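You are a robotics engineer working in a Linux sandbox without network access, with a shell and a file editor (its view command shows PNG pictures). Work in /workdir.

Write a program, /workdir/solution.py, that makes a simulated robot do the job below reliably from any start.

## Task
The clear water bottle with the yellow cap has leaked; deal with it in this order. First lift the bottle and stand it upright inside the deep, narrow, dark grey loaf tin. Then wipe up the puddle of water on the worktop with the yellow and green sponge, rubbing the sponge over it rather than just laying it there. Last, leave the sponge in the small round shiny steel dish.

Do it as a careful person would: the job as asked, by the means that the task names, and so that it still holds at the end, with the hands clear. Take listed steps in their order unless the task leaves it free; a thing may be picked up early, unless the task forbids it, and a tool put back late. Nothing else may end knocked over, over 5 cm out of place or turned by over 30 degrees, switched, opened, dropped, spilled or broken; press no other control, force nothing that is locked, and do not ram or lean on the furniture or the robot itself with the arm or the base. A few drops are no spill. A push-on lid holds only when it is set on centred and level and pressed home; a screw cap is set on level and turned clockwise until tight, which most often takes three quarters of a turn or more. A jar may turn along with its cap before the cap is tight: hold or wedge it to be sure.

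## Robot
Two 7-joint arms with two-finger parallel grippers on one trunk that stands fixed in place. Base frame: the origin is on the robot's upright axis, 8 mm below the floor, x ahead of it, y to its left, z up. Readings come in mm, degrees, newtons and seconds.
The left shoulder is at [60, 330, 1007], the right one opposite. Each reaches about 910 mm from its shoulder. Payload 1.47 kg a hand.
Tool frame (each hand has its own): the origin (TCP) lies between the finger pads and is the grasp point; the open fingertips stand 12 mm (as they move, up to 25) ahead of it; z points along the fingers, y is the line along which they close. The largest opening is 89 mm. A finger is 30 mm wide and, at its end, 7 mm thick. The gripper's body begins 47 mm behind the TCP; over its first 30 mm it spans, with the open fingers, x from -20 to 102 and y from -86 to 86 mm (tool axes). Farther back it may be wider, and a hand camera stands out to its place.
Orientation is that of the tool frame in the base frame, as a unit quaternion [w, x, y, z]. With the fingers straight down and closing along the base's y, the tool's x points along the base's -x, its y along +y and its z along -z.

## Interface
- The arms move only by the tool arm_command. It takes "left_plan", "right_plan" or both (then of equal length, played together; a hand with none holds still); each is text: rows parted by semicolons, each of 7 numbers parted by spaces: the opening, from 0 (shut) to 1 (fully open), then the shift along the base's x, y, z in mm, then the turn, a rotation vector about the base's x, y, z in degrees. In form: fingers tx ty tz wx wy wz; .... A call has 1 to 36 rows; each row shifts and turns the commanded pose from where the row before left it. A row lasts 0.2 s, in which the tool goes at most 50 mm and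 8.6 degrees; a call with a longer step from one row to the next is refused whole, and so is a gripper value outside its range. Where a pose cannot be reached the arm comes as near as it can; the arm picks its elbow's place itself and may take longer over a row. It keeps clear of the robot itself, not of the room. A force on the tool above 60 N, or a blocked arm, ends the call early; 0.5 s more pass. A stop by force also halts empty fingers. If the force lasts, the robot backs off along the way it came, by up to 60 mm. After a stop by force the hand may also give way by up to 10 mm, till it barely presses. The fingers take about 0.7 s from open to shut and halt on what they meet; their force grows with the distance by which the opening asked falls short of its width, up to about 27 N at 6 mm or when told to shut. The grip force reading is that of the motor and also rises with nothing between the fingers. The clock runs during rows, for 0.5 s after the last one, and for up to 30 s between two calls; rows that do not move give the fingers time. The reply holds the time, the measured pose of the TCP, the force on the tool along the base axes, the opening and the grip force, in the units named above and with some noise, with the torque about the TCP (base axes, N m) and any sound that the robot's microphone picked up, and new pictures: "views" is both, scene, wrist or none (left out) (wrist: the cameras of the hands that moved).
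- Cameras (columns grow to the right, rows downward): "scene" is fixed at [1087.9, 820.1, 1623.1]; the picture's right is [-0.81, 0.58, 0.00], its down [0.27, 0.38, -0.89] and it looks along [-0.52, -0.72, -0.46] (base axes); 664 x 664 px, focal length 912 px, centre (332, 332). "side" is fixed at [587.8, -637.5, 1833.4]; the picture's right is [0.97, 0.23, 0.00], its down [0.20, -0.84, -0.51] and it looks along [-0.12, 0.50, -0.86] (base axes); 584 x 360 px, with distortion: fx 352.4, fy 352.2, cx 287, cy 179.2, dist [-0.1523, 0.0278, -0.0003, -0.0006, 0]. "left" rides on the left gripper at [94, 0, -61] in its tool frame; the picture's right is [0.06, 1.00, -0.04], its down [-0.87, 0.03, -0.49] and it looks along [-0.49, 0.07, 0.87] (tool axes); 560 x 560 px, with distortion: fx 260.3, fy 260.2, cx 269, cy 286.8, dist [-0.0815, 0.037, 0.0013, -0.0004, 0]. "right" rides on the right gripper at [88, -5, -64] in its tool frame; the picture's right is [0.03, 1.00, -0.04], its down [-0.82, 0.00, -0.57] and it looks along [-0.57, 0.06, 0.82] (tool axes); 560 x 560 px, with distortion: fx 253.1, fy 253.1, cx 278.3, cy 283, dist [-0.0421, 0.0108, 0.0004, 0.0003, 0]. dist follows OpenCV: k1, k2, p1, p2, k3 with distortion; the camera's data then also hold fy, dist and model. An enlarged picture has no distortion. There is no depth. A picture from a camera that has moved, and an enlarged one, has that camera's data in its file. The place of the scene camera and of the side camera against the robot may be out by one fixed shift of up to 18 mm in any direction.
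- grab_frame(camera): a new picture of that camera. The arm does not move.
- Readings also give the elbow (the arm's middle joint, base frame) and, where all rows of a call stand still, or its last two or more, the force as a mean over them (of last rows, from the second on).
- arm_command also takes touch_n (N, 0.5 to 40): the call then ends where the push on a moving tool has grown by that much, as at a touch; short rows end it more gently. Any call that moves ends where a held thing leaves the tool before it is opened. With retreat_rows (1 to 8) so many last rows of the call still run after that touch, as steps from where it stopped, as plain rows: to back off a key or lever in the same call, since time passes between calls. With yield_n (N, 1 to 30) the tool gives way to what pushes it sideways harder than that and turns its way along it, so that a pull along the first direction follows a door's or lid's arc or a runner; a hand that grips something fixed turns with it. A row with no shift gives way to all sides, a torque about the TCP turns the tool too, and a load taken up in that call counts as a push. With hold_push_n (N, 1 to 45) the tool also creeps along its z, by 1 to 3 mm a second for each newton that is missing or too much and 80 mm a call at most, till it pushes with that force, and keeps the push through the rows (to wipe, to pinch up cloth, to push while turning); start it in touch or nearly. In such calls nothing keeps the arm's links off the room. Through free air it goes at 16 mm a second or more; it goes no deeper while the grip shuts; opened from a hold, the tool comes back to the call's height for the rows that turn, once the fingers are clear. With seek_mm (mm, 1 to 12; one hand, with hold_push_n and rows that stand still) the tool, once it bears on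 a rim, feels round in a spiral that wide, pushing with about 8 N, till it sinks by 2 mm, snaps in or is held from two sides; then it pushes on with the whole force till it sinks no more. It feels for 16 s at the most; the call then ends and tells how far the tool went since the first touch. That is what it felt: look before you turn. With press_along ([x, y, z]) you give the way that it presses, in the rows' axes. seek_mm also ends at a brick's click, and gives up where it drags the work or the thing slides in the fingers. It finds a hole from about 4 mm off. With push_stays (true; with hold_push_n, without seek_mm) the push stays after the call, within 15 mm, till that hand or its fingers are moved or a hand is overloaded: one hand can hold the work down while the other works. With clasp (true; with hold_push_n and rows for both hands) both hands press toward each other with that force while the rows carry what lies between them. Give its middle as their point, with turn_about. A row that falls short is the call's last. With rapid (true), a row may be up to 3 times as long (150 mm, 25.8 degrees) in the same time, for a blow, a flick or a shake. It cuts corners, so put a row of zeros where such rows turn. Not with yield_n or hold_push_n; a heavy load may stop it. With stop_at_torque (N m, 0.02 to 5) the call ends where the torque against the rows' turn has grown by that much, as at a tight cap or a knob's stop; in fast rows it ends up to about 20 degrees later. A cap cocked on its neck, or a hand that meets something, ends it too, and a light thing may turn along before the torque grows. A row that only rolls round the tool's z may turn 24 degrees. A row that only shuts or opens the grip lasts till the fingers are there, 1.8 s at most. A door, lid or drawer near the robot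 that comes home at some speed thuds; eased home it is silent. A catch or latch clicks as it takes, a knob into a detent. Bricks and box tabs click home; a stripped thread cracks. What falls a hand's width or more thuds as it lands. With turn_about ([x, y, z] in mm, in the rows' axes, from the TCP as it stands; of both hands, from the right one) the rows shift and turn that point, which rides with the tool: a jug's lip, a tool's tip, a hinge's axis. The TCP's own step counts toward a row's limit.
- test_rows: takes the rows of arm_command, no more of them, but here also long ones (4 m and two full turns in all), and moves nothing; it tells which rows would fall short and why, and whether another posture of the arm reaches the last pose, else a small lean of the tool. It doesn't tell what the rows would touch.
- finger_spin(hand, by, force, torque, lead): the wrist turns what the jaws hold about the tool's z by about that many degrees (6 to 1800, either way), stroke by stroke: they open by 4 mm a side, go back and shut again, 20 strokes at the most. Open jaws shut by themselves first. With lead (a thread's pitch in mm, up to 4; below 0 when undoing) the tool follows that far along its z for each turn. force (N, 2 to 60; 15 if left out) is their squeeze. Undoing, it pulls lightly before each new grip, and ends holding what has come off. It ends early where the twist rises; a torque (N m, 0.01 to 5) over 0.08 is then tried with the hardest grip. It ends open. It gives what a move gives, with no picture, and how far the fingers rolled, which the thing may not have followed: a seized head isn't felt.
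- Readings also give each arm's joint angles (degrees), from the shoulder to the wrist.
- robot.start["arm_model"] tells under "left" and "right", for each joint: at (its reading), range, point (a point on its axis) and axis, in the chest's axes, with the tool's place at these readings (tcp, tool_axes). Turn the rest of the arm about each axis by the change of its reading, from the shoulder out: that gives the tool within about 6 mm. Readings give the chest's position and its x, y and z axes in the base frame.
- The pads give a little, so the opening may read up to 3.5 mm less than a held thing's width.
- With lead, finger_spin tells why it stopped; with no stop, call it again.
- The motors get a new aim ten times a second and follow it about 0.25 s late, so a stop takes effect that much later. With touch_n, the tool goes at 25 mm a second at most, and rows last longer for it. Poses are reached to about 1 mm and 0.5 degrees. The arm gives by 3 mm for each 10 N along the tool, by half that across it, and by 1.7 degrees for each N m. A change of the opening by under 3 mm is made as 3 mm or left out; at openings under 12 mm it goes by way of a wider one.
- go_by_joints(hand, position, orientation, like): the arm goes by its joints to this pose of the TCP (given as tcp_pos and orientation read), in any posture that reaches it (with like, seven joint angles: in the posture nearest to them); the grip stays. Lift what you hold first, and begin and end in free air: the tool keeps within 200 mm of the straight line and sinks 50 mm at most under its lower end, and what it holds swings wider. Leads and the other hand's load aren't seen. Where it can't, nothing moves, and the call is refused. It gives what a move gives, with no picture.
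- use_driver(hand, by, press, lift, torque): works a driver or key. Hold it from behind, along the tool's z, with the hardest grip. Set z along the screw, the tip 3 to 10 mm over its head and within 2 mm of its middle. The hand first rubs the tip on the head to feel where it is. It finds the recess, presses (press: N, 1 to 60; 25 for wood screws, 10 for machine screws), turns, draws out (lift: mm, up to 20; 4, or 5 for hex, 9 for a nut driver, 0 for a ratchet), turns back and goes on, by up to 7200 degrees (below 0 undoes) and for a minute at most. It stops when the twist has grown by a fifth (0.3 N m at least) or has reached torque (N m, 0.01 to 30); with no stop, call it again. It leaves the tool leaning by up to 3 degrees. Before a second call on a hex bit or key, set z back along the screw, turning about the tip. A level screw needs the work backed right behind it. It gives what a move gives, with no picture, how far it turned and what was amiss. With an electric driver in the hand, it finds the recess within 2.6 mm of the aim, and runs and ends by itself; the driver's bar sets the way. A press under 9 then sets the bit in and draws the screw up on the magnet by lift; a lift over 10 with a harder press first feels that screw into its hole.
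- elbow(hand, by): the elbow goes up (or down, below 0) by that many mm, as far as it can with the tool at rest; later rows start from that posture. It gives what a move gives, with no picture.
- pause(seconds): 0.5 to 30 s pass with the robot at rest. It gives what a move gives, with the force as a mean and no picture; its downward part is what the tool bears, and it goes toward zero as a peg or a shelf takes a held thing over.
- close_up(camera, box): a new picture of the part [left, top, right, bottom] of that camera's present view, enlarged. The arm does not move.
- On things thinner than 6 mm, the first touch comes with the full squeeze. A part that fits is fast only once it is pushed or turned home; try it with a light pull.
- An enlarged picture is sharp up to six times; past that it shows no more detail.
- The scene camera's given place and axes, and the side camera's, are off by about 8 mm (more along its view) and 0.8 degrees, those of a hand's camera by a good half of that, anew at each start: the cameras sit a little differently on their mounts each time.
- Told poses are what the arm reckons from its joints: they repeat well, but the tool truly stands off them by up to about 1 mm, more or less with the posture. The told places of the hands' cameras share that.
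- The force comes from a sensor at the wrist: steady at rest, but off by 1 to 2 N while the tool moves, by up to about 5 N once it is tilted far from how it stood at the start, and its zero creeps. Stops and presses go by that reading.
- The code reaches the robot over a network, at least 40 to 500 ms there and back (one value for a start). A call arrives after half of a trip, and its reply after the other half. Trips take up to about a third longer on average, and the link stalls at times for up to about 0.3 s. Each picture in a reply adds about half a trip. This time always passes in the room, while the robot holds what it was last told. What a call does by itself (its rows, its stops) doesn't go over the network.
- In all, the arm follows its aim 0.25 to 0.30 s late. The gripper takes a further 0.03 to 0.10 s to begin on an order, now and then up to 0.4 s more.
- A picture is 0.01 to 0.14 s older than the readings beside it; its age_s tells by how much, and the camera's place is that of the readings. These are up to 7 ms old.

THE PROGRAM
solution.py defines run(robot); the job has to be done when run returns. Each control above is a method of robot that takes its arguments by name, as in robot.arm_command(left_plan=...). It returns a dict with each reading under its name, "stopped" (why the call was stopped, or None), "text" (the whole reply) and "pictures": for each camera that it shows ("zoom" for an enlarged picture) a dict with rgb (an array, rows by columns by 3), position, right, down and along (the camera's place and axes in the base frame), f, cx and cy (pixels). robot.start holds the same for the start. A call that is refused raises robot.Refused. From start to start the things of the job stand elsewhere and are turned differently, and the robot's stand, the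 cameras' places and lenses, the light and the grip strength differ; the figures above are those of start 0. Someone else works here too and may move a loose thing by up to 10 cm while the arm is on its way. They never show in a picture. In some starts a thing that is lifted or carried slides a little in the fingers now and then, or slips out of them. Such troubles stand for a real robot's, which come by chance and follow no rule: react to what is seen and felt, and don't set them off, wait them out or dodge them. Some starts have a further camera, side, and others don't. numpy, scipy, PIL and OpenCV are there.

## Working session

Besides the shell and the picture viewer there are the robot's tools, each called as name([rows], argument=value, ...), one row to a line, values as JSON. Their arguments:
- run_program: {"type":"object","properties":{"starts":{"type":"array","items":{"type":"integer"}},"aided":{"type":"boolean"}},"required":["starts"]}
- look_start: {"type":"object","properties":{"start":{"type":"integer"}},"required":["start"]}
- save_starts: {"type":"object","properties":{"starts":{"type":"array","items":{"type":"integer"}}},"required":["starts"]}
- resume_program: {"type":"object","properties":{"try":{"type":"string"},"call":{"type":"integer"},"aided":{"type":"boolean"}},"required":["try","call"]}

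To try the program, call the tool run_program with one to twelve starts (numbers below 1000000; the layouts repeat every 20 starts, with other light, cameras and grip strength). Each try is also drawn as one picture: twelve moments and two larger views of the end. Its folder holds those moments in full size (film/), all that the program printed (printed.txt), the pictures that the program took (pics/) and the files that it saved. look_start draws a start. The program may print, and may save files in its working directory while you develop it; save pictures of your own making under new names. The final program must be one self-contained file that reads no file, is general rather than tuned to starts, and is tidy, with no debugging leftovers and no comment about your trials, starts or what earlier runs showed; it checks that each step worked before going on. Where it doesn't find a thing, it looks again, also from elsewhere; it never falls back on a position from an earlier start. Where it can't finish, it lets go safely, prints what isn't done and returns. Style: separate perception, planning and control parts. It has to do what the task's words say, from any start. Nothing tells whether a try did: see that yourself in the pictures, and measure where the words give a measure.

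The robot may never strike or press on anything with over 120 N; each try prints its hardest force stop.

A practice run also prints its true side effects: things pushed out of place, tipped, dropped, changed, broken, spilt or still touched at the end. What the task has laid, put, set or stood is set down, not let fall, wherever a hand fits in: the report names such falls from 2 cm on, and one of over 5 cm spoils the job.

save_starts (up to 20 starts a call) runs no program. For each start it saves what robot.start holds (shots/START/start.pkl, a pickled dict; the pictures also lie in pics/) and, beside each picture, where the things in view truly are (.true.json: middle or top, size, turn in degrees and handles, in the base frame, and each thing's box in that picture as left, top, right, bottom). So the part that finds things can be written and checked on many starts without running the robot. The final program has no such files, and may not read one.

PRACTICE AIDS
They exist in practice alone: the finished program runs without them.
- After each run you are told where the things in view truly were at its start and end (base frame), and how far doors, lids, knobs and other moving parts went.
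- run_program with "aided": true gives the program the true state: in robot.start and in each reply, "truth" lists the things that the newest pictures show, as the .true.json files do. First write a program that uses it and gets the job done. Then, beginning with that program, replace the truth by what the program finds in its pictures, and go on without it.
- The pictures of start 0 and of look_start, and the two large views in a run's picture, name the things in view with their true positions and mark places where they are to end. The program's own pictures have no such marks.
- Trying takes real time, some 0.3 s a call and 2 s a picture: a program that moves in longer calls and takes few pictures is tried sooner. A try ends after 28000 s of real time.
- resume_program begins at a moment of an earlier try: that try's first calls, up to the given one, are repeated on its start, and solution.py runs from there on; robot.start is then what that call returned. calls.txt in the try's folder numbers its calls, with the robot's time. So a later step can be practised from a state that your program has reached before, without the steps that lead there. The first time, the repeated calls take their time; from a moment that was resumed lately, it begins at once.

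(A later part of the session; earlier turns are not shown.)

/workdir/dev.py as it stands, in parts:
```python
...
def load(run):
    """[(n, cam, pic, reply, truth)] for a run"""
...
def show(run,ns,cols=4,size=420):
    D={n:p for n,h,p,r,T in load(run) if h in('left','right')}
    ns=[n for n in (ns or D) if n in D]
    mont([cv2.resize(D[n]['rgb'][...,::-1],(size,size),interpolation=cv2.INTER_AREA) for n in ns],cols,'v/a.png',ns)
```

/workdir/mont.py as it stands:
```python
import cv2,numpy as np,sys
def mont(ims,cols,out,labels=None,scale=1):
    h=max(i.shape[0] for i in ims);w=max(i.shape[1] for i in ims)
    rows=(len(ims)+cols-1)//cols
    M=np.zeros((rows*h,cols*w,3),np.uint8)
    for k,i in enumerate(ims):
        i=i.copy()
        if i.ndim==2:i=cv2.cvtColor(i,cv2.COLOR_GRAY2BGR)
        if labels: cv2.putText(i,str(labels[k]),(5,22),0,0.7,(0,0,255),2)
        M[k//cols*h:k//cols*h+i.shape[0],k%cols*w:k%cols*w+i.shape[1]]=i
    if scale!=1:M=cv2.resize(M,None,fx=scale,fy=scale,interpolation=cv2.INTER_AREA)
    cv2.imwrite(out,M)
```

```bash
cd /workdir && cut -c1-200 runs/008_start10/log.txt; grep wet runs/008_start0/log.txt; ls runs/008_start10 runs/008_start10/film
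```

```text
# 1 7.1 r [320.1, -480.6, 1267.1] ypr -30 -0 -0 F [0.7, 0.3, 0.4] o 88.7 0.1 J 15 -24 -27 85 -12 116 15 
# 2 13.2 l [418.8, 254.0, 1285.9] ypr -12 25 0 F [0.3, -0.6, 1.1] o 88.7 0.0 J 3 -30 5 99 4 85 -3 
# 3 grab_frame left
# 4 17.9 l [318.9, 479.6, 1266.8] ypr 30 0 -0 F [0.0, 0.0, -0.1] o 88.7 0.1 J -12 -21 -11 86 -4 114 5 
# 5 20.8 r [418.3, -252.8, 1285.6] ypr 12 25 -0 F [-0.5, -0.6, 0.7] o 88.7 0.0 J 30 -31 -10 100 -8 85 7 
# 6 grab_frame right
    search Bottle None [ 454.9 -392.9 1117.6] 1.01 merit 0.04
    search Tin None [ 526.3 -179.3  914. ] 172.35 0.99 merit 0.209
    search Sponge None None merit None
    search Puddle None [527.   4. 914.] merit 0.038
    search Dish None [447.5 151.  914. ] 0.0 1.01 merit 0.156
# 7 28.3 r [414.2, -215.7, 1179.1] ypr 18 20 -0 F [-0.9, 0.1, 0.0] o 88.7 0.1 J 33 -34 -9 118 -8 75 7 
# 8 grab_frame right
    relocate Tin True [ 526.9 -179.4  914. ] 172.35 0.99 merit 0.206
# 9 32.7 r [362.3, -379.2, 1222.7] ypr -9 20 0 F [-0.6, 0.2, 0.3] o 88.7 0.1 J 19 -44 -13 115 -15 88 15 
# 10 grab_frame right
    relocate Bottle True [ 453.7 -399.7 1113.1] 1.01 merit 0.053
# 11 36.2 r [437.9, -395.1, 1167.2] ypr -15 15 -0 F [-0.5, -0.1, 0.0] o 88.7 0.0 J 19 -30 -19 114 -13 80 17 
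# 12 grab_frame right
    triangulate Bottle True [ 454.5 -399.9 1106.6] 1.01 merit 0.047
# 13 41.4 r [454.3, -400.1, 1098.2] ypr -15 15 -0 F [-0.2, 0.2, 0.3] o 88.7 0.1 J 19 -29 -22 125 -15 68 17 touch_n 
# 14 grab_frame right
    triangulate Bottle True [ 454.3 -399.2 1106.5] 1.04 merit 0.037
# 15 44.5 r [454.3, -399.8, 1098.7] ypr -15 15 -0 F [-0.1, 0.7, 0.6] o 29.6 19.8 J 19 -29 -22 125 -15 68 17 
# 16 46.8 r [454.0, -398.7, 1184.9] ypr -15 15 0 F [-0.2, 0.4, 0.2] o 0.0 15.9 J 20 -26 -20 108 -13 81 16 stopped in row 8 (right hand): the held thing left the tool; the commanded pose is now the mea
Setback: it slipped out of the fingers
# 17 48.9 r [454.2, -398.5, 1184.9] ypr -15 15 0 F [-0.4, 0.1, 0.0] o 88.7 0.1 J 20 -26 -20 108 -13 81 16 
# 18 52.0 r [414.3, -215.6, 1179.5] ypr 18 20 0 F [-0.1, 0.2, 0.3] o 88.7 0.0 J 33 -34 -9 118 -7 75 6 
# 19 grab_frame right
    relocate Tin True [ 526.9 -179.4  914. ] 172.35 0.99 merit 0.204
# 20 56.5 r [362.6, -383.2, 1210.6] ypr -10 20 0 F [-0.6, 0.2, -0.2] o 88.7 0.0 J 18 -45 -13 118 -15 86 15 
# 21 grab_frame right
    relocate Bottle True [ 452.3 -398.6 1112.6] 1.01 merit 0.054
# 22 59.7 r [436.0, -394.3, 1167.8] ypr -15 15 -0 F [-0.1, -0.2, 0.1] o 88.7 0.0 J 18 -30 -18 114 -13 80 17 
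# 23 grab_frame right
    triangulate Bottle True [ 453.2 -398.4 1107.1] 1.01 merit 0.047
# 24 64.5 r [452.3, -398.8, 1099.0] ypr -15 15 -0 F [-0.5, -0.1, 0.0] o 88.7 0.2 J 19 -29 -21 125 -15 68 17 touch_n 
# 25 grab_frame right
    triangulate Bottle True [ 453.4 -397.8 1107.6] 1.04 merit 0.038
# 26 66.6 r [453.7, -398.1, 1099.9] ypr -15 15 0 F [-0.6, 0.3, 0.4] o 88.7 0.0 J 19 -29 -21 125 -14 68 17 
# 27 68.6 r [453.6, -398.1, 1099.9] ypr -15 15 0 F [-0.4, 0.0, 0.9] o 29.2 20.1 J 19 -29 -21 125 -15 68 17 
# 28 71.3 r [453.5, -397.4, 1197.2] ypr -15 15 0 F [-0.2, 0.1, -4.5] o 29.2 19.8 J 19 -25 -19 105 -12 83 15 
#    -> water bottle [454.0, -396.0, 1110.0] -144.0 1
# 29 grab_frame right
# 30 76.0 r [527.4, -179.1, 1196.7] ypr 15 15 -0 F [-0.7, 0.2, -4.1] o 29.2 20.0 J 30 -6 -11 90 -2 81 4 
#    -> water bottle [527.0, -179.0, 1110.0] -114.0 0
# 31 grab_frame right
    relocate Tin True [ 526.4 -178.5  914. ] 171.6 1.0 merit 0.17
# 32 84.8 r [527.7, -179.4, 1099.6] ypr 15 15 -0 F [-0.4, 0.1, -2.2] o 29.2 20.4 J 29 -9 -10 109 -3 64 5 touch_n stopped in row 30 (right hand): the force on the tool changed by as much as was asked; 
#    -> water bottle [527.0, -179.0, 1012.0] -114.0 0
# 33 grab_frame right
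# 34 87.4 r [526.9, -179.5, 1099.6] ypr 15 15 -0 F [-0.6, 0.4, 0.6] o 88.7 0.1 J 29 -10 -10 110 -3 64 5 
# 35 90.0 r [507.0, -184.4, 1177.4] ypr 15 15 -0 F [0.2, 0.6, 0.1] o 88.7 0.0 J 29 -11 -9 99 -3 77 5 
# 36 92.3 r [437.4, -208.4, 1211.3] ypr 18 20 0 F [-0.4, 0.0, 0.7] o 88.7 0.0 J 29 -27 -7 108 -4 78 4 
# 37 grab_frame right
    relocate Bottle True [ 528.1 -179.7 1109.4] 1.0 merit 0.05
# 38 96.7 r [320.1, -480.3, 1266.7] ypr -30 0 0 F [-0.4, 0.4, 0.0] o 88.7 0.1 J 11 -24 -24 85 -11 116 13 
# 39 99.7 l [419.4, 252.8, 1285.8] ypr -12 25 0 F [0.5, 0.1, 1.0] o 88.7 0.1 J 3 -30 5 100 4 85 -3 
# 40 grab_frame left
# 41 103.8 l [319.8, 480.4, 1266.9] ypr 30 0 -0 F [0.1, -0.2, -0.1] o 88.7 0.1 J -12 -21 -11 86 -4 114 5 
# 42 106.8 r [419.4, -253.0, 1285.4] ypr 12 25 -0 F [-0.7, -0.4, 0.4] o 88.7 0.0 J 26 -30 -7 99 -7 85 5 
# 43 grab_frame right
    search Sponge None None merit None
# 44 110.6 r [319.2, -480.8, 1267.0] ypr -30 0 0 F [0.1, -0.1, 0.6] o 88.7 0.0 J 10 -24 -24 85 -11 116 13 
# 45 112.9 l [377.3, 513.9, 1285.6] ypr 30 24 0 F [-0.4, -0.2, 0.8] o 88.7 0.0 J -12 -30 -9 99 -8 86 6 
# 46 grab_frame left
# 47 116.6 l [319.6, 479.5, 1267.4] ypr 30 1 -0 F [0.1, -0.2, -0.1] o 88.7 0.0 J -12 -21 -11 86 -4 114 5 
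# 48 119.1 r [378.4, -513.4, 1285.4] ypr -30 25 -0 F [-0.5, -0.4, -0.1] o 88.7 0.1 J 11 -33 -21 98 -20 89 16 
# 49 grab_frame right
    search Sponge None None merit None
# 50 122.3 r [319.0, -479.9, 1267.5] ypr -30 0 -0 F [0.2, 0.2, 0.4] o 88.7 0.1 J 11 -24 -24 85 -11 116 13 
# 51 125.5 l [155.1, 683.4, 1285.3] ypr 75 25 0 F [-0.8, -0.4, 0.4] o 88.7 0.0 J -30 -34 -22 99 -22 89 18 
# 52 grab_frame left
# 53 129.8 l [320.6, 479.8, 1266.9] ypr 30 0 -0 F [0.0, -0.1, -0.1] o 88.7 0.1 J -13 -21 -10 85 -4 114 5 
# 54 133.0 r [155.6, -684.0, 1286.4] ypr -75 25 -0 F [0.7, 0.6, -0.6] o 88.7 0.0 J -8 -41 -29 97 -35 96 28 
# 55 grab_frame right
    search Sponge None None merit None
# 56 136.9 r [319.3, -480.2, 1267.3] ypr -30 0 -0 F [-0.2, 0.1, -0.1] o 88.7 0.0 J 11 -24 -24 85 -11 116 13 
# 57 141.4 l [474.8, 39.1, 1284.9] ypr -35 25 -0 F [0.5, 0.0, 0.4] o 88.7 0.1 J 13 -4 19 77 2 82 -1 
# 58 grab_frame left
# 59 147.2 l [319.9, 480.5, 1266.8] ypr 30 -0 0 F [0.0, -0.1, -0.2] o 88.7 0.2 J -12 -21 -10 85 -4 115 5 
# 60 152.1 r [474.8, -39.7, 1284.9] ypr 35 25 0 F [-0.2, 0.1, 0.3] o 88.7 0.0 J 34 -4 0 77 0 82 0 
# 61 grab_frame right
    search Sponge None [820.6  43.7 913.5] 104.66 [92.31 62.14 31.93] merit 0.027
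# 62 157.8 r [320.3, -480.8, 1266.5] ypr -30 0 0 F [0.3, 0.4, -0.1] o 88.7 0.1 J 10 -24 -24 85 -10 115 13 
# 63 161.2 l [344.0, 199.1, 1149.8] ypr -24 20 0 F [0.2, 0.0, 0.5] o 88.7 0.0 J 10 -47 8 130 8 76 -8 
# 64 grab_frame left
    relocate Dish True [445.7 150.  914. ] 0.0 1.01 merit 0.203
# 65 165.1 l [435.2, 68.0, 1148.9] ypr -35 20 -0 F [0.3, -0.1, 0.4] o 88.7 0.0 J 12 -20 17 112 8 66 -6 
# 66 166.4 l [433.6, 68.7, 1150.1] ypr -35 20 -0 F [0.3, -0.1, 0.2] o 88.7 0.0 J 12 -20 17 113 8 66 -6 
# 67 grab_frame left
    relocate Puddle True [523.7   3.9 914. ] merit 0.041
# 68 170.2 l [683.7, 96.2, 1106.7] ypr -20 30 -0 F [0.2, -0.1, 0.8] o 88.7 0.1 J 7 15 15 87 -5 48 3 
# 69 grab_frame left
    relocate Sponge True [820.7  45.1 913.2] 103.56 [92.47 62.86 31.9 ] merit 0.026
# 70 173.7 l [692.1, 11.8, 1067.3] ypr 14 30 -0 F [-0.1, 0.1, 1.3] o 88.7 0.0 J 29 31 5 65 -27 63 56 
# 71 grab_frame left
# 72 grab_frame left
    triangulate Sponge True [819.7  45.4 914.2] 104.06 [92.72 62.69 31.8 ] merit 0.031
# 73 179.7 l [780.9, 146.7, 1048.4] ypr -76 40 7 F [1.1, -0.4, 0.0] o 88.7 0.0 J -16 48 43 55 3 61 -71 
# 74 181.1 l [790.5, 126.2, 1021.9] ypr -76 40 7 F [1.0, 0.0, -0.2] o 88.7 0.1 J -12 52 41 53 2 59 -70 
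# 75 grab_frame left
    triangulate Sponge True [820.4  45.5 912.7] 103.96 [93.77 63.58 31.67] merit 0.031
# 76 183.5 l [790.3, 126.1, 1022.0] ypr -76 40 7 F [1.1, -0.3, -0.1] o 72.8 0.0 J -12 52 41 53 2 59 -70 
# 77 184.8 l [793.1, 119.7, 1011.3] ypr -76 40 7 F [1.2, -0.2, -0.1] o 72.8 0.1 J -11 53 41 52 2 59 -70 
# 78 189.2 l [812.9, 71.0, 951.4] ypr -76 40 7 F [1.1, -0.4, -0.2] o 72.8 0.0 J -3 63 38 43 0 55 -69 touch_n 
# 79 grab_frame left
# 80 191.9 l [813.0, 71.4, 954.6] ypr -76 41 7 F [0.3, 0.5, 2.9] o 43.5 5.2 J -4 62 39 44 0 54 -69 
#    -> sponge [823.0, 44.0, 930.0] None None
# 81 193.8 l [812.5, 71.0, 967.4] ypr -76 41 7 F [1.1, -0.3, -0.2] o 42.8 4.8 J -3 62 38 42 0 56 -69 
#    -> sponge [823.0, 43.0, 939.0] None None
# 82 197.3 l [784.9, 137.4, 1049.0] ypr -76 40 7 F [1.2, -0.4, -0.3] o 44.0 3.9 J -14 50 41 52 3 62 -70 
#    -> sponge [795.0, 109.0, 1021.0] None None
# 83 201.1 l [503.1, 82.1, 1049.1] ypr -75 40 0 F [1.1, -0.3, -0.5] o 44.0 4.1 J -47 -19 56 123 61 63 -91 
#    -> sponge [510.0, 54.0, 1021.0] None None
# 84 203.3 l [513.5, 40.0, 998.5] ypr -75 40 0 F [1.0, -0.6, -0.3] o 44.0 3.8 J -49 -7 70 124 57 46 -89 
#    -> sponge [521.0, 12.0, 970.0] None None
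# 85 206.4 l [522.3, 11.3, 961.1] ypr -75 40 0 F [1.0, -0.3, -0.3] o 44.0 4.4 J -42 12 73 125 37 27 -77 touch_n 
#    -> sponge [529.0, -17.0, 933.0] None None
# 86 208.3 l [522.9, 9.7, 956.6] ypr -75 40 0 F [0.8, 0.3, 1.8] o 44.0 5.1 J -41 13 72 125 36 26 -77 touch_n stopped in row 5 (left hand): the force on the tool changed by as much as was asked; the co
#    -> sponge [530.0, -18.0, 931.0] None None
# 87 216.4 l [491.8, 32.6, 950.3] ypr -75 40 0 F [2.9, 0.9, 4.8] o 44.4 6.1 J -55 -8 80 130 65 40 -96 hold_push_n 
#    -> sponge [501.0, 4.0, 929.0] None None
# 88 224.7 l [523.4, 5.2, 949.6] ypr -75 40 -0 F [-1.2, -0.1, 4.8] o 44.4 6.4 J -84 -18 107 121 72 48 -97 hold_push_n 
#    -> sponge [529.0, -23.0, 930.0] None None
# 89 232.8 l [526.0, 57.2, 948.9] ypr -75 40 0 F [1.7, -2.4, 4.5] o 44.4 6.3 J -84 -11 103 125 66 47 -100 hold_push_n 
#    -> sponge [534.0, 26.0, 930.0] None None
# 90 241.1 l [531.0, 50.6, 948.0] ypr -75 40 -0 F [-1.5, -0.1, 5.0] o 44.4 6.5 J -48 12 74 126 39 29 -84 hold_push_n 
#    -> sponge [537.0, 21.0, 929.0] None None
# 91 243.5 l [527.6, 5.1, 949.3] ypr -75 40 0 F [2.9, 1.2, 4.7] o 44.4 6.7 J -37 15 69 125 34 24 -75 hold_push_n 
#    -> sponge [537.0, -23.0, 929.0] None None
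# 92 245.2 l [523.9, 3.3, 960.7] ypr -75 40 0 F [0.9, -0.4, -0.7] o 43.5 4.9 J -39 13 71 124 35 27 -75 
#    -> sponge [531.0, -25.0, 933.0] None None
# 93 247.8 l [505.2, 74.4, 1050.1] ypr -75 40 -0 F [0.9, -0.4, -0.9] o 43.5 4.8 J -48 -19 59 121 60 63 -90 
#    -> sponge [512.0, 47.0, 1022.0] None None
# 94 250.6 l [442.1, 62.4, 1048.8] ypr -35 20 0 F [0.2, -0.3, 0.2] o 43.5 4.4 J -47 -49 60 123 53 71 -38 
#    -> sponge [456.0, 52.0, 1013.0] None None
# 95 252.0 l [444.8, 59.6, 1039.3] ypr -35 20 0 F [0.1, -0.2, 0.1] o 43.5 4.5 J -47 -49 61 124 54 69 -38 
#    -> sponge [459.0, 50.0, 1004.0] None None
# 96 grab_frame left
wet 0.0
# 97 254.0 l [441.4, 61.7, 1048.6] ypr -35 20 0 F [0.2, -0.4, 0.1] o 43.5 4.8 J -47 -50 59 123 54 71 -38 
#    -> sponge [456.0, 52.0, 1013.0] None None
# 98 256.8 l [357.3, 191.3, 1049.5] ypr -25 20 -0 F [0.1, -0.2, 0.2] o 43.5 4.9 J -36 -65 37 144 46 80 -40 
#    -> sponge [373.0, 184.0, 1013.0] None None
# 99 grab_frame left
    relocate Dish True [445.7 149.9 914.2] 0.0 1.0 merit 0.196
# 100 262.3 l [491.0, 194.6, 1049.4] ypr -135 40 0 F [0.0, -0.6, -2.2] o 43.5 5.0 J -25 16 31 90 22 101 -128 
#    -> sponge [470.0, 174.0, 1021.0] None None
# 101 264.8 l [464.6, 169.0, 1004.7] ypr -135 40 0 F [0.1, -0.8, -2.3] o 43.5 4.8 J -24 12 32 102 25 92 -130 
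#    -> sponge [444.0, 149.0, 976.0] None None
# 102 grab_frame left
# 103 270.0 l [465.0, 169.9, 959.2] ypr -135 40 0 F [0.0, -0.6, 0.2] o 44.0 5.1 J -23 14 31 106 24 86 -133 touch_n stopped in row 18 (left hand): the force on the tool changed by as much as was asked;
#    -> sponge [444.0, 149.0, 935.0] None None
# 104 grab_frame left
# 105 272.3 l [464.9, 169.9, 958.9] ypr -135 40 -0 F [0.0, -0.6, -1.9] o 72.8 0.0 J -23 14 31 106 23 86 -132 
#    -> sponge [444.0, 152.0, 934.0] None None
# 106 274.4 l [464.6, 169.8, 1004.2] ypr -135 40 -0 F [-0.1, -0.8, -2.1] o 72.8 0.1 J -23 12 31 102 24 93 -130 
# 107 276.0 l [464.6, 169.7, 1004.0] ypr -135 40 -0 F [-0.1, -0.7, -2.2] o 88.7 0.1 J -23 12 31 102 24 93 -130 
# 108 277.8 l [490.9, 196.6, 1049.5] ypr -135 40 -0 F [0.0, -0.8, -2.0] o 88.7 0.0 J -24 16 30 89 22 101 -128 
# 109 282.2 l [351.9, 193.8, 1087.8] ypr -25 20 0 F [0.3, 0.0, 0.3] o 88.7 0.2 J -37 -64 33 138 43 85 -40 
# 110 grab_frame left
    relocate Sponge True [441.9 150.7 920.9] 42.63 [97.9  64.63 32.06] merit 0.018
# 111 284.7 l [352.0, 193.7, 1088.0] ypr -25 20 0 F [0.2, -0.1, 0.3] o 72.8 0.0 J -37 -64 33 138 43 85 -40 
# 112 287.1 l [322.5, 207.2, 1178.5] ypr -25 20 0 F [0.3, -0.1, 0.3] o 72.8 0.1 J -38 -60 24 124 35 97 -38 
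# 113 288.7 l [322.6, 207.1, 1178.1] ypr -25 20 0 F [0.2, -0.1, 0.3] o 88.7 0.0 J -38 -60 24 124 35 97 -38 
# 114 291.9 l [319.3, 480.1, 1268.0] ypr 30 -0 0 F [-0.1, -0.3, -0.3] o 88.7 0.1 J -67 -23 22 85 9 116 -11 
Done.
wet 0.0
runs/008_start10:
calls.txt
film
film.png
log.txt
pics
printed.txt
rec.pkl
solution.py

runs/008_start10/film:
00_0s.png
01_21s.png
02_41s.png
03_60s.png
04_76s.png
05_97s.png
06_117s.png
07_141s.png
08_170s.png
09_201s.png
10_245s.png
11_292s.png
```

```bash
cd /workdir && export OMP_NUM_THREADS=1 OPENBLAS_NUM_THREADS=1; rm -f v/a.png; grep -n "grab_frame" runs/008_start0/log.txt | tail -14; cat runs/008_start10/printed.txt; sed -n 14,20p runs/008_start10/calls.txt | cut -c1-400; python -c "
from dev import *
show('runs/008_start10',[67,79,96,99,102,110],3,480)"
```

```text
35:# 22 grab_frame right
39:# 26 grab_frame right
43:# 29 grab_frame left
46:# 31 grab_frame left
49:# 33 grab_frame left
52:# 35 grab_frame left
53:# 36 grab_frame left
57:# 39 grab_frame left
62:# 43 grab_frame left
95:# 60 grab_frame left
103:# 64 grab_frame left
111:# 68 grab_frame left
114:# 70 grab_frame left
121:# 76 grab_frame left
Setback: it slipped out of the fingers
Done.
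14 41.9 s grab_frame
15 44.5 s arm_command
16 46.8 s arm_command
17 48.9 s arm_command
18 52.0 s arm_command
19 52.5 s grab_frame
20 56.5 s arm_command
```

View /workdir/v/a.png

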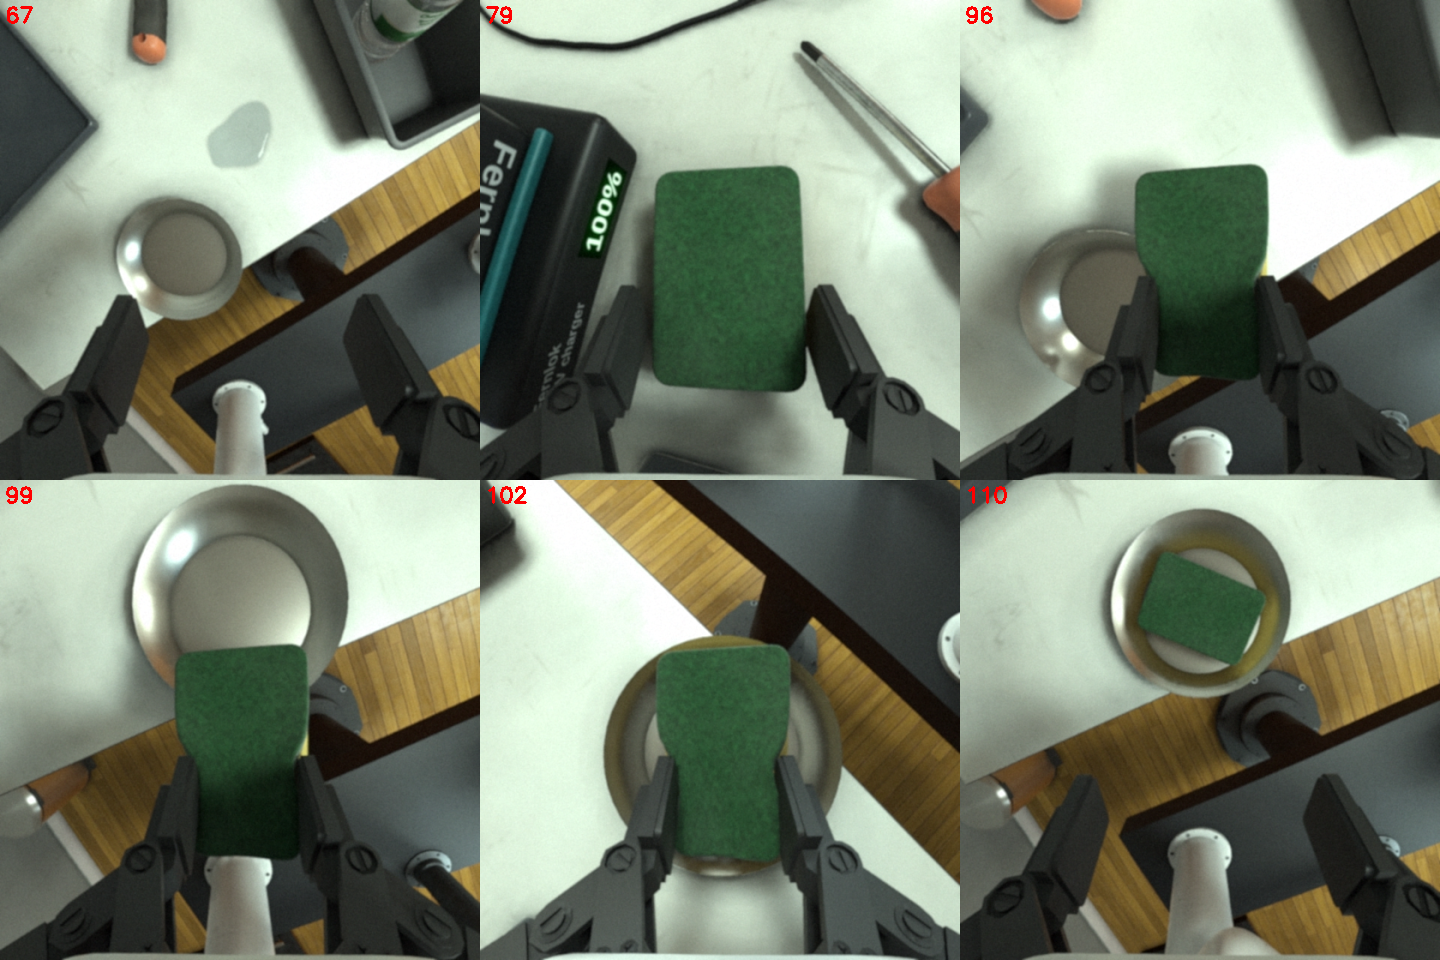

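View /workdir/runs/008_start10/film.png

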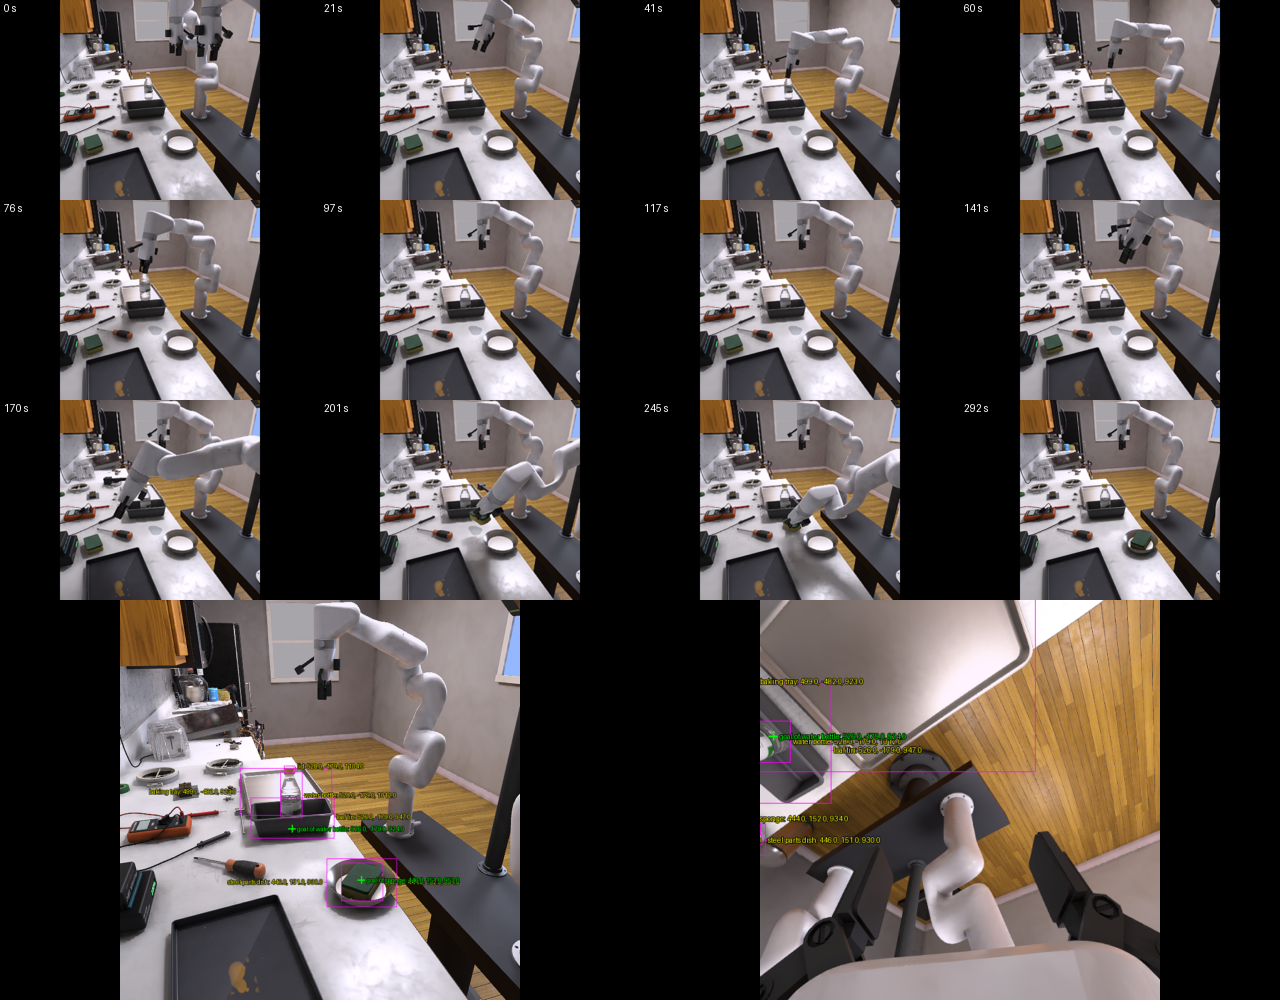

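run_program(starts=[1,2,3,4,5,6,7,8,9], aided=true)

```text
start 1: the program ran to its end; ended at 230 s after 102 calls; force stops 0; side effects: none; picture: runs/009_start1/film.png
truly, at the start (base frame, mm): water bottle middle [607.0, -290.0, 1005.0], turned 172.0 degrees; loaf tin middle [544.0, -111.0, 942.0], turned 12.0 degrees; sponge middle [793.0, 120.0, 926.0]; steel parts dish middle [539.0, 288.0, 925.0], turned 126.0 degrees; lid middle [607.0, -290.0, 1094.0], turned 172.0 degrees
truly, at the end (base frame, mm): water bottle middle [544.0, -111.0, 1005.0], turned -158.0 degrees; loaf tin middle [544.0, -111.0, 942.0], turned 12.0 degrees; sponge middle [540.0, 287.0, 930.0]; steel parts dish middle [541.0, 288.0, 925.0], turned 126.0 degrees; baking tray middle [554.0, -423.0, 919.0], turned -91.0 degrees
truly, parts that move: multimeter dial turns from 0 (shut) to 120 (open) degrees: 0 at the start, 0 to 0 on the way, 0 at the end
Done.

start 2: the program ran to its end; ended at 539 s after 260 calls; force stops 0; side effects: none; picture: runs/009_start2/film.png
truly, at the start (base frame, mm): water bottle middle [455.0, -511.0, 1018.0], turned -132.0 degrees; loaf tin middle [547.0, -137.0, 950.0], turned -13.0 degrees; sponge middle [716.0, 114.0, 931.0]; steel parts dish middle [544.0, 294.0, 931.0], turned 86.0 degrees; lid middle [455.0, -511.0, 1114.0], turned -132.0 degrees
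truly, at the end (base frame, mm): water bottle middle [547.0, -135.0, 1018.0], turned -87.0 degrees; loaf tin middle [547.0, -137.0, 950.0], turned -13.0 degrees; sponge middle [542.0, 291.0, 935.0]; steel parts dish middle [544.0, 294.0, 931.0], turned 86.0 degrees; baking tray middle [545.0, -458.0, 925.0], turned -90.0 degrees; lid middle [547.0, -135.0, 1114.0], turned -87.0 degrees
truly, parts that move: multimeter dial turns from 0 (shut) to 120 (open) degrees: 0 at the start, 0 to 0 on the way, 0 at the end
Setback: the sponge is not where it was
Setback: the dish is not where it was
Setback: the dish is nowhere to be seen
Setback: the dish is nowhere to be seen
Setback: the dish is nowhere to be seen
Setback: the dish is nowhere to be seen
Not done: leave the sponge in the dish

start 3: the program ran to its end; ended at 196 s after 79 calls; force stops 0; side effects: none; picture: runs/009_start3/film.png
truly, at the start (base frame, mm): water bottle middle [468.0, -534.0, 1010.0], turned -90.0 degrees; loaf tin middle [565.0, -179.0, 944.0], turned -1.0 degrees; sponge middle [782.0, 65.0, 927.0]; steel parts dish middle [554.0, 175.0, 926.0], turned 41.0 degrees
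truly, at the end (base frame, mm): water bottle middle [566.0, -180.0, 1010.0], turned -43.0 degrees; loaf tin middle [565.0, -179.0, 944.0], turned -1.0 degrees; sponge middle [553.0, 174.0, 931.0]; steel parts dish middle [554.0, 175.0, 926.0], turned 41.0 degrees; lid middle [566.0, -180.0, 1103.0], turned -43.0 degrees; baking tray middle [551.0, -495.0, 920.0], turned -92.0 degrees
truly, parts that move: tool drawer slides from 0 (shut) to 400 (open) mm: 0 at the start, 0 to 0 on the way, 0 at the end; multimeter dial turns from 0 (shut) to 120 (open) degrees: 0 at the start, 0 to 0 on the way, 0 at the end; spares drawer slides from 0 (shut) to 400 (open) mm: 0 at the start, 0 to 0 on the way, 0 at the end
Done.

start 4: the program ran to its end; ended at 232 s after 97 calls; force stops 0; side effects: none; picture: runs/009_start4/film.png
truly, at the start (base frame, mm): water bottle middle [698.0, 146.0, 1019.0], turned 158.0 degrees; loaf tin middle [479.0, 294.0, 954.0], turned -121.0 degrees; sponge middle [523.0, 689.0, 937.0]; steel parts dish middle [124.0, 634.0, 937.0], turned -116.0 degrees
truly, at the end (base frame, mm): water bottle middle [482.0, 297.0, 1019.0], turned 173.0 degrees; loaf tin middle [479.0, 294.0, 954.0], turned -121.0 degrees; sponge middle [125.0, 633.0, 941.0]; steel parts dish middle [124.0, 634.0, 937.0], turned -116.0 degrees; lid middle [482.0, 297.0, 1110.0], turned 173.0 degrees; cross screwdriver middle [516.0, 564.0, 936.0], turned 14.0 degrees
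truly, parts that move: multimeter dial turns from 0 (shut) to 120 (open) degrees: 0 at the start, 0 to 0 on the way, 0 at the end; tool drawer slides from 0 (shut) to 400 (open) mm: 0 at the start, 0 to 0 on the way, 0 at the end; spares drawer slides from 0 (shut) to 400 (open) mm: 0 at the start, 0 to 0 on the way, 0 at the end
Done.

start 5: the program ran to its end; ended at 177 s after 81 calls; force stops 0; side effects: none; picture: runs/009_start5/film.png
truly, at the start (base frame, mm): water bottle middle [559.0, -403.0, 1016.0], turned 127.0 degrees; loaf tin middle [457.0, -117.0, 952.0], turned -162.0 degrees; sponge middle [690.0, 152.0, 935.0]; steel parts dish middle [482.0, 392.0, 935.0], turned 63.0 degrees; lid middle [559.0, -403.0, 1106.0], turned 127.0 degrees; cross screwdriver middle [672.0, 58.0, 933.0], turned 7.0 degrees
truly, at the end (base frame, mm): water bottle middle [459.0, -115.0, 1015.0], turned 170.0 degrees; loaf tin middle [457.0, -117.0, 952.0], turned -162.0 degrees; sponge middle [480.0, 392.0, 939.0]; steel parts dish middle [482.0, 392.0, 935.0], turned 63.0 degrees; baking tray middle [502.0, -424.0, 928.0], turned -89.0 degrees; lid middle [459.0, -115.0, 1105.0], turned 170.0 degrees
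truly, parts that move: multimeter dial turns from 0 (shut) to 120 (open) degrees: 0 at the start, 0 to 0 on the way, 0 at the end
Done.

start 6: the program ran to its end; ended at 169 s after 77 calls; force stops 0; side effects: none; picture: runs/009_start6/film.png
truly, at the start (base frame, mm): water bottle middle [527.0, -446.0, 1009.0], turned -172.0 degrees; loaf tin middle [506.0, -169.0, 943.0], turned 158.0 degrees; sponge middle [653.0, 84.0, 924.0]; steel parts dish middle [493.0, 174.0, 924.0], turned 80.0 degrees; lid middle [527.0, -446.0, 1104.0], turned -172.0 degrees; cross screwdriver middle [723.0, -48.0, 923.0], turned 14.0 degrees
truly, at the end (base frame, mm): water bottle middle [507.0, -167.0, 1010.0], turned -141.0 degrees; loaf tin middle [506.0, -169.0, 943.0], turned 158.0 degrees; sponge middle [491.0, 172.0, 928.0]; steel parts dish middle [493.0, 174.0, 924.0], turned 80.0 degrees; lid middle [507.0, -167.0, 1104.0], turned -141.0 degrees; baking tray middle [510.0, -468.0, 916.0], turned -94.0 degrees
truly, parts that move: multimeter dial turns from 0 (shut) to 120 (open) degrees: 0 at the start, 0 to 0 on the way, 0 at the end; spare pack release button turns from 0 (shut) to 14 (open) degrees: -0 at the start, -0 to -0 on the way, -0 at the end
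Done.

start 7: the program ran to its end; ended at 600 s after 293 calls; force stops 0; side effects: none; picture: runs/009_start7/film.png
truly, at the start (base frame, mm): water bottle middle [435.0, -446.0, 1015.0], turned 117.0 degrees; loaf tin middle [514.0, -90.0, 951.0], turned 8.0 degrees; sponge middle [750.0, 140.0, 935.0]; steel parts dish middle [478.0, 337.0, 934.0], turned -29.0 degrees; lid middle [435.0, -446.0, 1105.0], turned 117.0 degrees; baking tray middle [517.0, -391.0, 927.0], turned -89.0 degrees
truly, at the end (base frame, mm): water bottle middle [517.0, -89.0, 1015.0], turned 161.0 degrees; loaf tin middle [514.0, -90.0, 951.0], turned 8.0 degrees; sponge middle [477.0, 337.0, 939.0]; steel parts dish middle [478.0, 337.0, 934.0], turned -29.0 degrees; baking tray middle [517.0, -391.0, 927.0], turned -89.0 degrees
truly, parts that move: multimeter dial turns from 0 (shut) to 120 (open) degrees: 0 at the start, 0 to 0 on the way, 0 at the end; spare pack release button turns from 0 (shut) to 14 (open) degrees: -0 at the start, -0 to -0 on the way, -0 at the end
Setback: it slipped out of the fingers
Setback: the sponge is not where it was
Setback: the dish is not where it was
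Setback: the dish is nowhere to be seen
Setback: the dish is nowhere to be seen
Setback: the dish is nowhere to be seen
Setback: the dish is nowhere to be seen
Not done: leave the sponge in the dish

start 8: the program ran to its end; ended at 360 s after 142 calls; force stops 0; side effects: none; picture: runs/009_start8/film.png
truly, at the start (base frame, mm): water bottle middle [59.0, -648.0, 1007.0], turned 0.0 degrees; loaf tin middle [331.0, -436.0, 940.0], turned -20.0 degrees; sponge middle [706.0, -430.0, 921.0]; steel parts dish middle [514.0, -123.0, 921.0], turned 35.0 degrees; lid middle [59.0, -648.0, 1103.0], turned 0.0 degrees; baking tray middle [130.0, -687.0, 914.0], turned -128.0 degrees; browned thermal fuse middle [227.0, -833.0, 911.0], turned -129.0 degrees; new thermal fuse middle [307.0, -749.0, 911.0], turned -107.0 degrees
truly, at the end (base frame, mm): water bottle middle [331.0, -435.0, 1007.0], turned 75.0 degrees; loaf tin middle [331.0, -436.0, 940.0], turned -20.0 degrees; sponge middle [706.0, -429.0, 921.0]; steel parts dish middle [514.0, -123.0, 921.0], turned 35.0 degrees; lid middle [331.0, -435.0, 1103.0], turned 75.0 degrees; oven temperature sensor middle [420.0, -579.0, 911.0], turned -140.0 degrees; cross screwdriver middle [564.0, -427.0, 921.0], turned -74.0 degrees; black lead plug middle [540.0, -695.0, 951.0], turned -128.0 degrees; red lead plug middle [519.0, -722.0, 951.0], turned -128.0 degrees; new thermal fuse middle [307.0, -749.0, 911.0], turned -107.0 degrees
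truly, parts that move: multimeter dial turns from 0 (shut) to 120 (open) degrees: 0 at the start, 0 to 0 on the way, 0 at the end; tool drawer slides from 0 (shut) to 400 (open) mm: 0 at the start, 0 to 0 on the way, 0 at the end; spares drawer slides from 0 (shut) to 400 (open) mm: 0 at the start, 0 to 0 on the way, 0 at the end; spare pack release button turns from 0 (shut) to 14 (open) degrees: -0 at the start, -0 to -0 on the way, -0 at the end
Setback: the worktop is still wet
Setback: the worktop is still wet
Setback: the worktop is still wet
Setback: the worktop is still wet
Setback: the worktop is still wet
Setback: the worktop is still wet
Not done: wipe up the puddle; leave the sponge in the dish

start 9: the program ran to its end; ended at 234 s after 104 calls; force stops 0; side effects: none; picture: runs/009_start9/film.png
truly, at the start (base frame, mm): water bottle middle [461.0, -322.0, 1017.0], turned -46.0 degrees; loaf tin middle [533.0, -96.0, 949.0], turned 19.0 degrees; sponge middle [736.0, 138.0, 931.0]; steel parts dish middle [524.0, 234.0, 930.0], turned 4.0 degrees; lid middle [461.0, -322.0, 1113.0], turned -46.0 degrees; oven temperature sensor middle [693.0, -183.0, 920.0], turned -87.0 degrees; baking tray middle [548.0, -413.0, 924.0], turned -87.0 degrees
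truly, at the end (base frame, mm): water bottle middle [535.0, -93.0, 1017.0], turned -16.0 degrees; loaf tin middle [533.0, -96.0, 949.0], turned 19.0 degrees; sponge middle [524.0, 235.0, 935.0]; steel parts dish middle [524.0, 234.0, 930.0], turned 4.0 degrees; baking tray middle [548.0, -413.0, 924.0], turned -87.0 degrees
truly, parts that move: multimeter dial turns from 0 (shut) to 120 (open) degrees: 0 at the start, 0 to 0 on the way, 0 at the end
Done.
```

```bash
cd /workdir && export OMP_NUM_THREADS=1 OPENBLAS_NUM_THREADS=1; rm -f v/a.png; for s in 1 2 3 4 5 6 7 8 9; do echo == $s; grep -B1 "^wet" runs/009_start$s/log.txt | tr '\n' ' '; echo; done; for s in 2 7; do grep -B12 -m1 "sponge is not where" runs/009_start$s/log.txt | cut -c1-120; done; grep -B6 -A3 -m1 slipped runs/009_start7/log.txt | cut -c1-200
```

```text
== 1
# 84 grab_frame left wet 0.0 
== 2
# 61 grab_frame left wet 0.0 
== 3
# 61 grab_frame left wet 0.0 
== 4
# 77 grab_frame left wet 0.0 
== 5
# 61 grab_frame left wet 0.0 
== 6
# 59 grab_frame left wet 0.0 
== 7
# 80 grab_frame left wet 0.0 
== 8
# 70 grab_frame right wet 0.6958128078817734 -- # 83 grab_frame right wet 0.8657635467980296 -- # 96 grab_frame right wet 0.8620689655172413 -- # 109 grab_frame right wet 0.8522167487684729 -- # 122 grab_frame right wet 0.8312807881773399 -- # 135 grab_frame right wet 0.8460591133004927 
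== 9
# 83 grab_frame left wet 0.0 
# 73 169.4 l [541.3, 293.1, 1008.5] ypr -15 10 -0 F [0.0, -0.2, -0.2] o 81.2 0.1 J 6 -6 -2 119 2 56 -12 
# 74 170.6 l [541.2, 293.1, 1008.6] ypr -15 10 -0 F [-0.1, -0.2, -0.2] o 88.8 0.1 J 6 -6 -2 119 2 56 -12 
# 75 172.1 l [534.1, 295.3, 1052.4] ypr -15 10 -0 F [-0.1, -0.3, -0.2] o 88.8 0.1 J 6 -8 -2 115 2 63 -12 
# 76 174.0 l [440.1, 300.6, 1090.7] ypr -5 20 -0 F [-0.1, -0.5, 0.0] o 88.8 0.0 J 4 -35 0 134 0 60 0 
# 77 grab_frame left
    relocate Sponge False [543.8 292.7 916.8] 138.67 [93.35 63.9  31.99] merit 0.03
# 78 177.1 l [479.2, 198.2, 1163.5] ypr 56 20 -0 F [0.0, -0.1, 0.0] o 88.8 0.0 J -10 -11 33 97 -13 87 78 
# 79 grab_frame left
    relocate Sponge False [543.8 292.7 916.8] 138.67 [93.35 63.9  31.99] merit 0.03
# 80 182.0 l [494.2, 396.2, 1161.6] ypr -65 20 0 F [-0.2, -0.5, 0.0] o 88.8 0.2 J 4 -9 -21 98 16 88 -81 
# 81 grab_frame left
    relocate Sponge False [543.8 292.7 916.8] 138.67 [93.35 63.9  31.99] merit 0.03
Setback: the sponge is not where it was
# 90 192.8 l [493.7, 337.4, 1005.0] ypr -0 20 0 F [0.3, -0.3, 0.2] o 81.5 0.0 J -2 -22 1 139 1 43 -2 
# 91 194.0 l [493.7, 337.3, 1004.9] ypr -0 20 0 F [0.1, -0.3, 0.4] o 88.5 0.0 J -2 -22 1 139 1 43 -2 
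# 92 195.6 l [477.1, 336.8, 1051.7] ypr -0 20 0 F [0.0, -0.2, 0.0] o 88.5 0.0 J -2 -27 1 135 1 52 -2 
# 93 197.5 l [373.3, 336.2, 1090.9] ypr 1 20 -0 F [0.0, -0.4, -0.1] o 88.5 0.1 J -2 -49 1 142 1 67 -1 
# 94 grab_frame left
    relocate Sponge False [477.7 337.1 916.6] 159.68 [94.17 63.99 32.02] merit 0.031
# 95 200.6 l [422.1, 236.3, 1162.8] ypr 61 20 0 F [0.3, -0.2, 0.5] o 88.5 0.0 J -26 -29 38 108 -1 87 70 
# 96 grab_frame left
    relocate Sponge False [477.7 337.1 916.6] 159.68 [94.17 63.99 32.02] merit 0.031
# 97 205.2 l [418.5, 435.7, 1162.5] ypr -59 20 0 F [0.1, -0.1, 0.3] o 88.5 0.0 J 8 -24 -27 108 8 88 -76 
# 98 grab_frame left
    relocate Sponge False [477.7 337.1 916.6] 159.68 [94.17 63.99 32.02] merit 0.031
Setback: the sponge is not where it was
# 40 84.2 l [739.5, 141.5, 1026.5] ypr -21 20 -0 F [-0.2, -0.1, 0.0] o 82.0 0.0 J 18 31 -6 70 6 57 -8 
# 41 88.3 l [765.2, 133.0, 952.0] ypr -20 20 0 F [0.3, -0.1, 0.4] o 82.0 0.0 J 18 39 -5 69 6 50 -8 touch_n 
# 42 grab_frame left
# 43 90.5 l [765.4, 132.9, 955.0] ypr -20 20 0 F [-0.2, 0.2, 3.9] o 42.8 7.1 J 18 39 -5 69 6 51 -8 
# 44 91.9 l [765.0, 133.4, 966.1] ypr -20 20 0 F [0.7, 0.1, 0.1] o 41.5 5.8 J 18 39 -5 68 6 52 -8 
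#    -> sponge [751.0, 140.0, 941.0] None None
Setback: it slipped out of the fingers
# 45 93.3 l [765.0, 133.3, 966.1] ypr -20 20 0 F [0.5, 0.2, 0.2] o 81.5 0.0 J 18 39 -5 68 6 52 -8 
#    -> sponge [751.0, 140.0, 935.0] None None
# 46 96.6 l [690.5, 159.3, 1180.4] ypr -20 20 0 F [0.5, 0.0, -0.3] o 81.5 0.2 J 17 25 -5 53 4 80 -7 
```

```bash
cd /workdir && export OMP_NUM_THREADS=1 OPENBLAS_NUM_THREADS=1; rm -f v/a.png; grep -B1 "Puddle" runs/009_start8/log.txt; cat >> dev.py <<'E'
def shows(items,cols=4,size=420):
    ims=[];lab=[]
    for run,ns in items:
        D={n:p for n,h,p,r,T in load('runs/'+run) if h in('left','right')}
        for n in ns:
            ims.append(cv2.resize(D[n]['rgb'][...,::-1],(size,size),interpolation=cv2.INTER_AREA));lab.append(run.split('start')[-1]+':'+str(n))
    mont(ims,cols,'v/a.png',lab)
E
n=$(grep -B1 "relocate Puddle" runs/009_start8/log.txt | head -1 | cut -d' ' -f2); python -c "
from dev import *
shows([('009_start2',[77,79]),('009_start7',[94]),('009_start8',[$n,70,135])],3,480)"
```

```text
    search Sponge None None merit None
    search Puddle None [ 432.8 -298.7  914. ] merit 0.044
--
# 42 grab_frame right
    relocate Puddle True [ 435.1 -299.2  914. ] merit 0.025
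```

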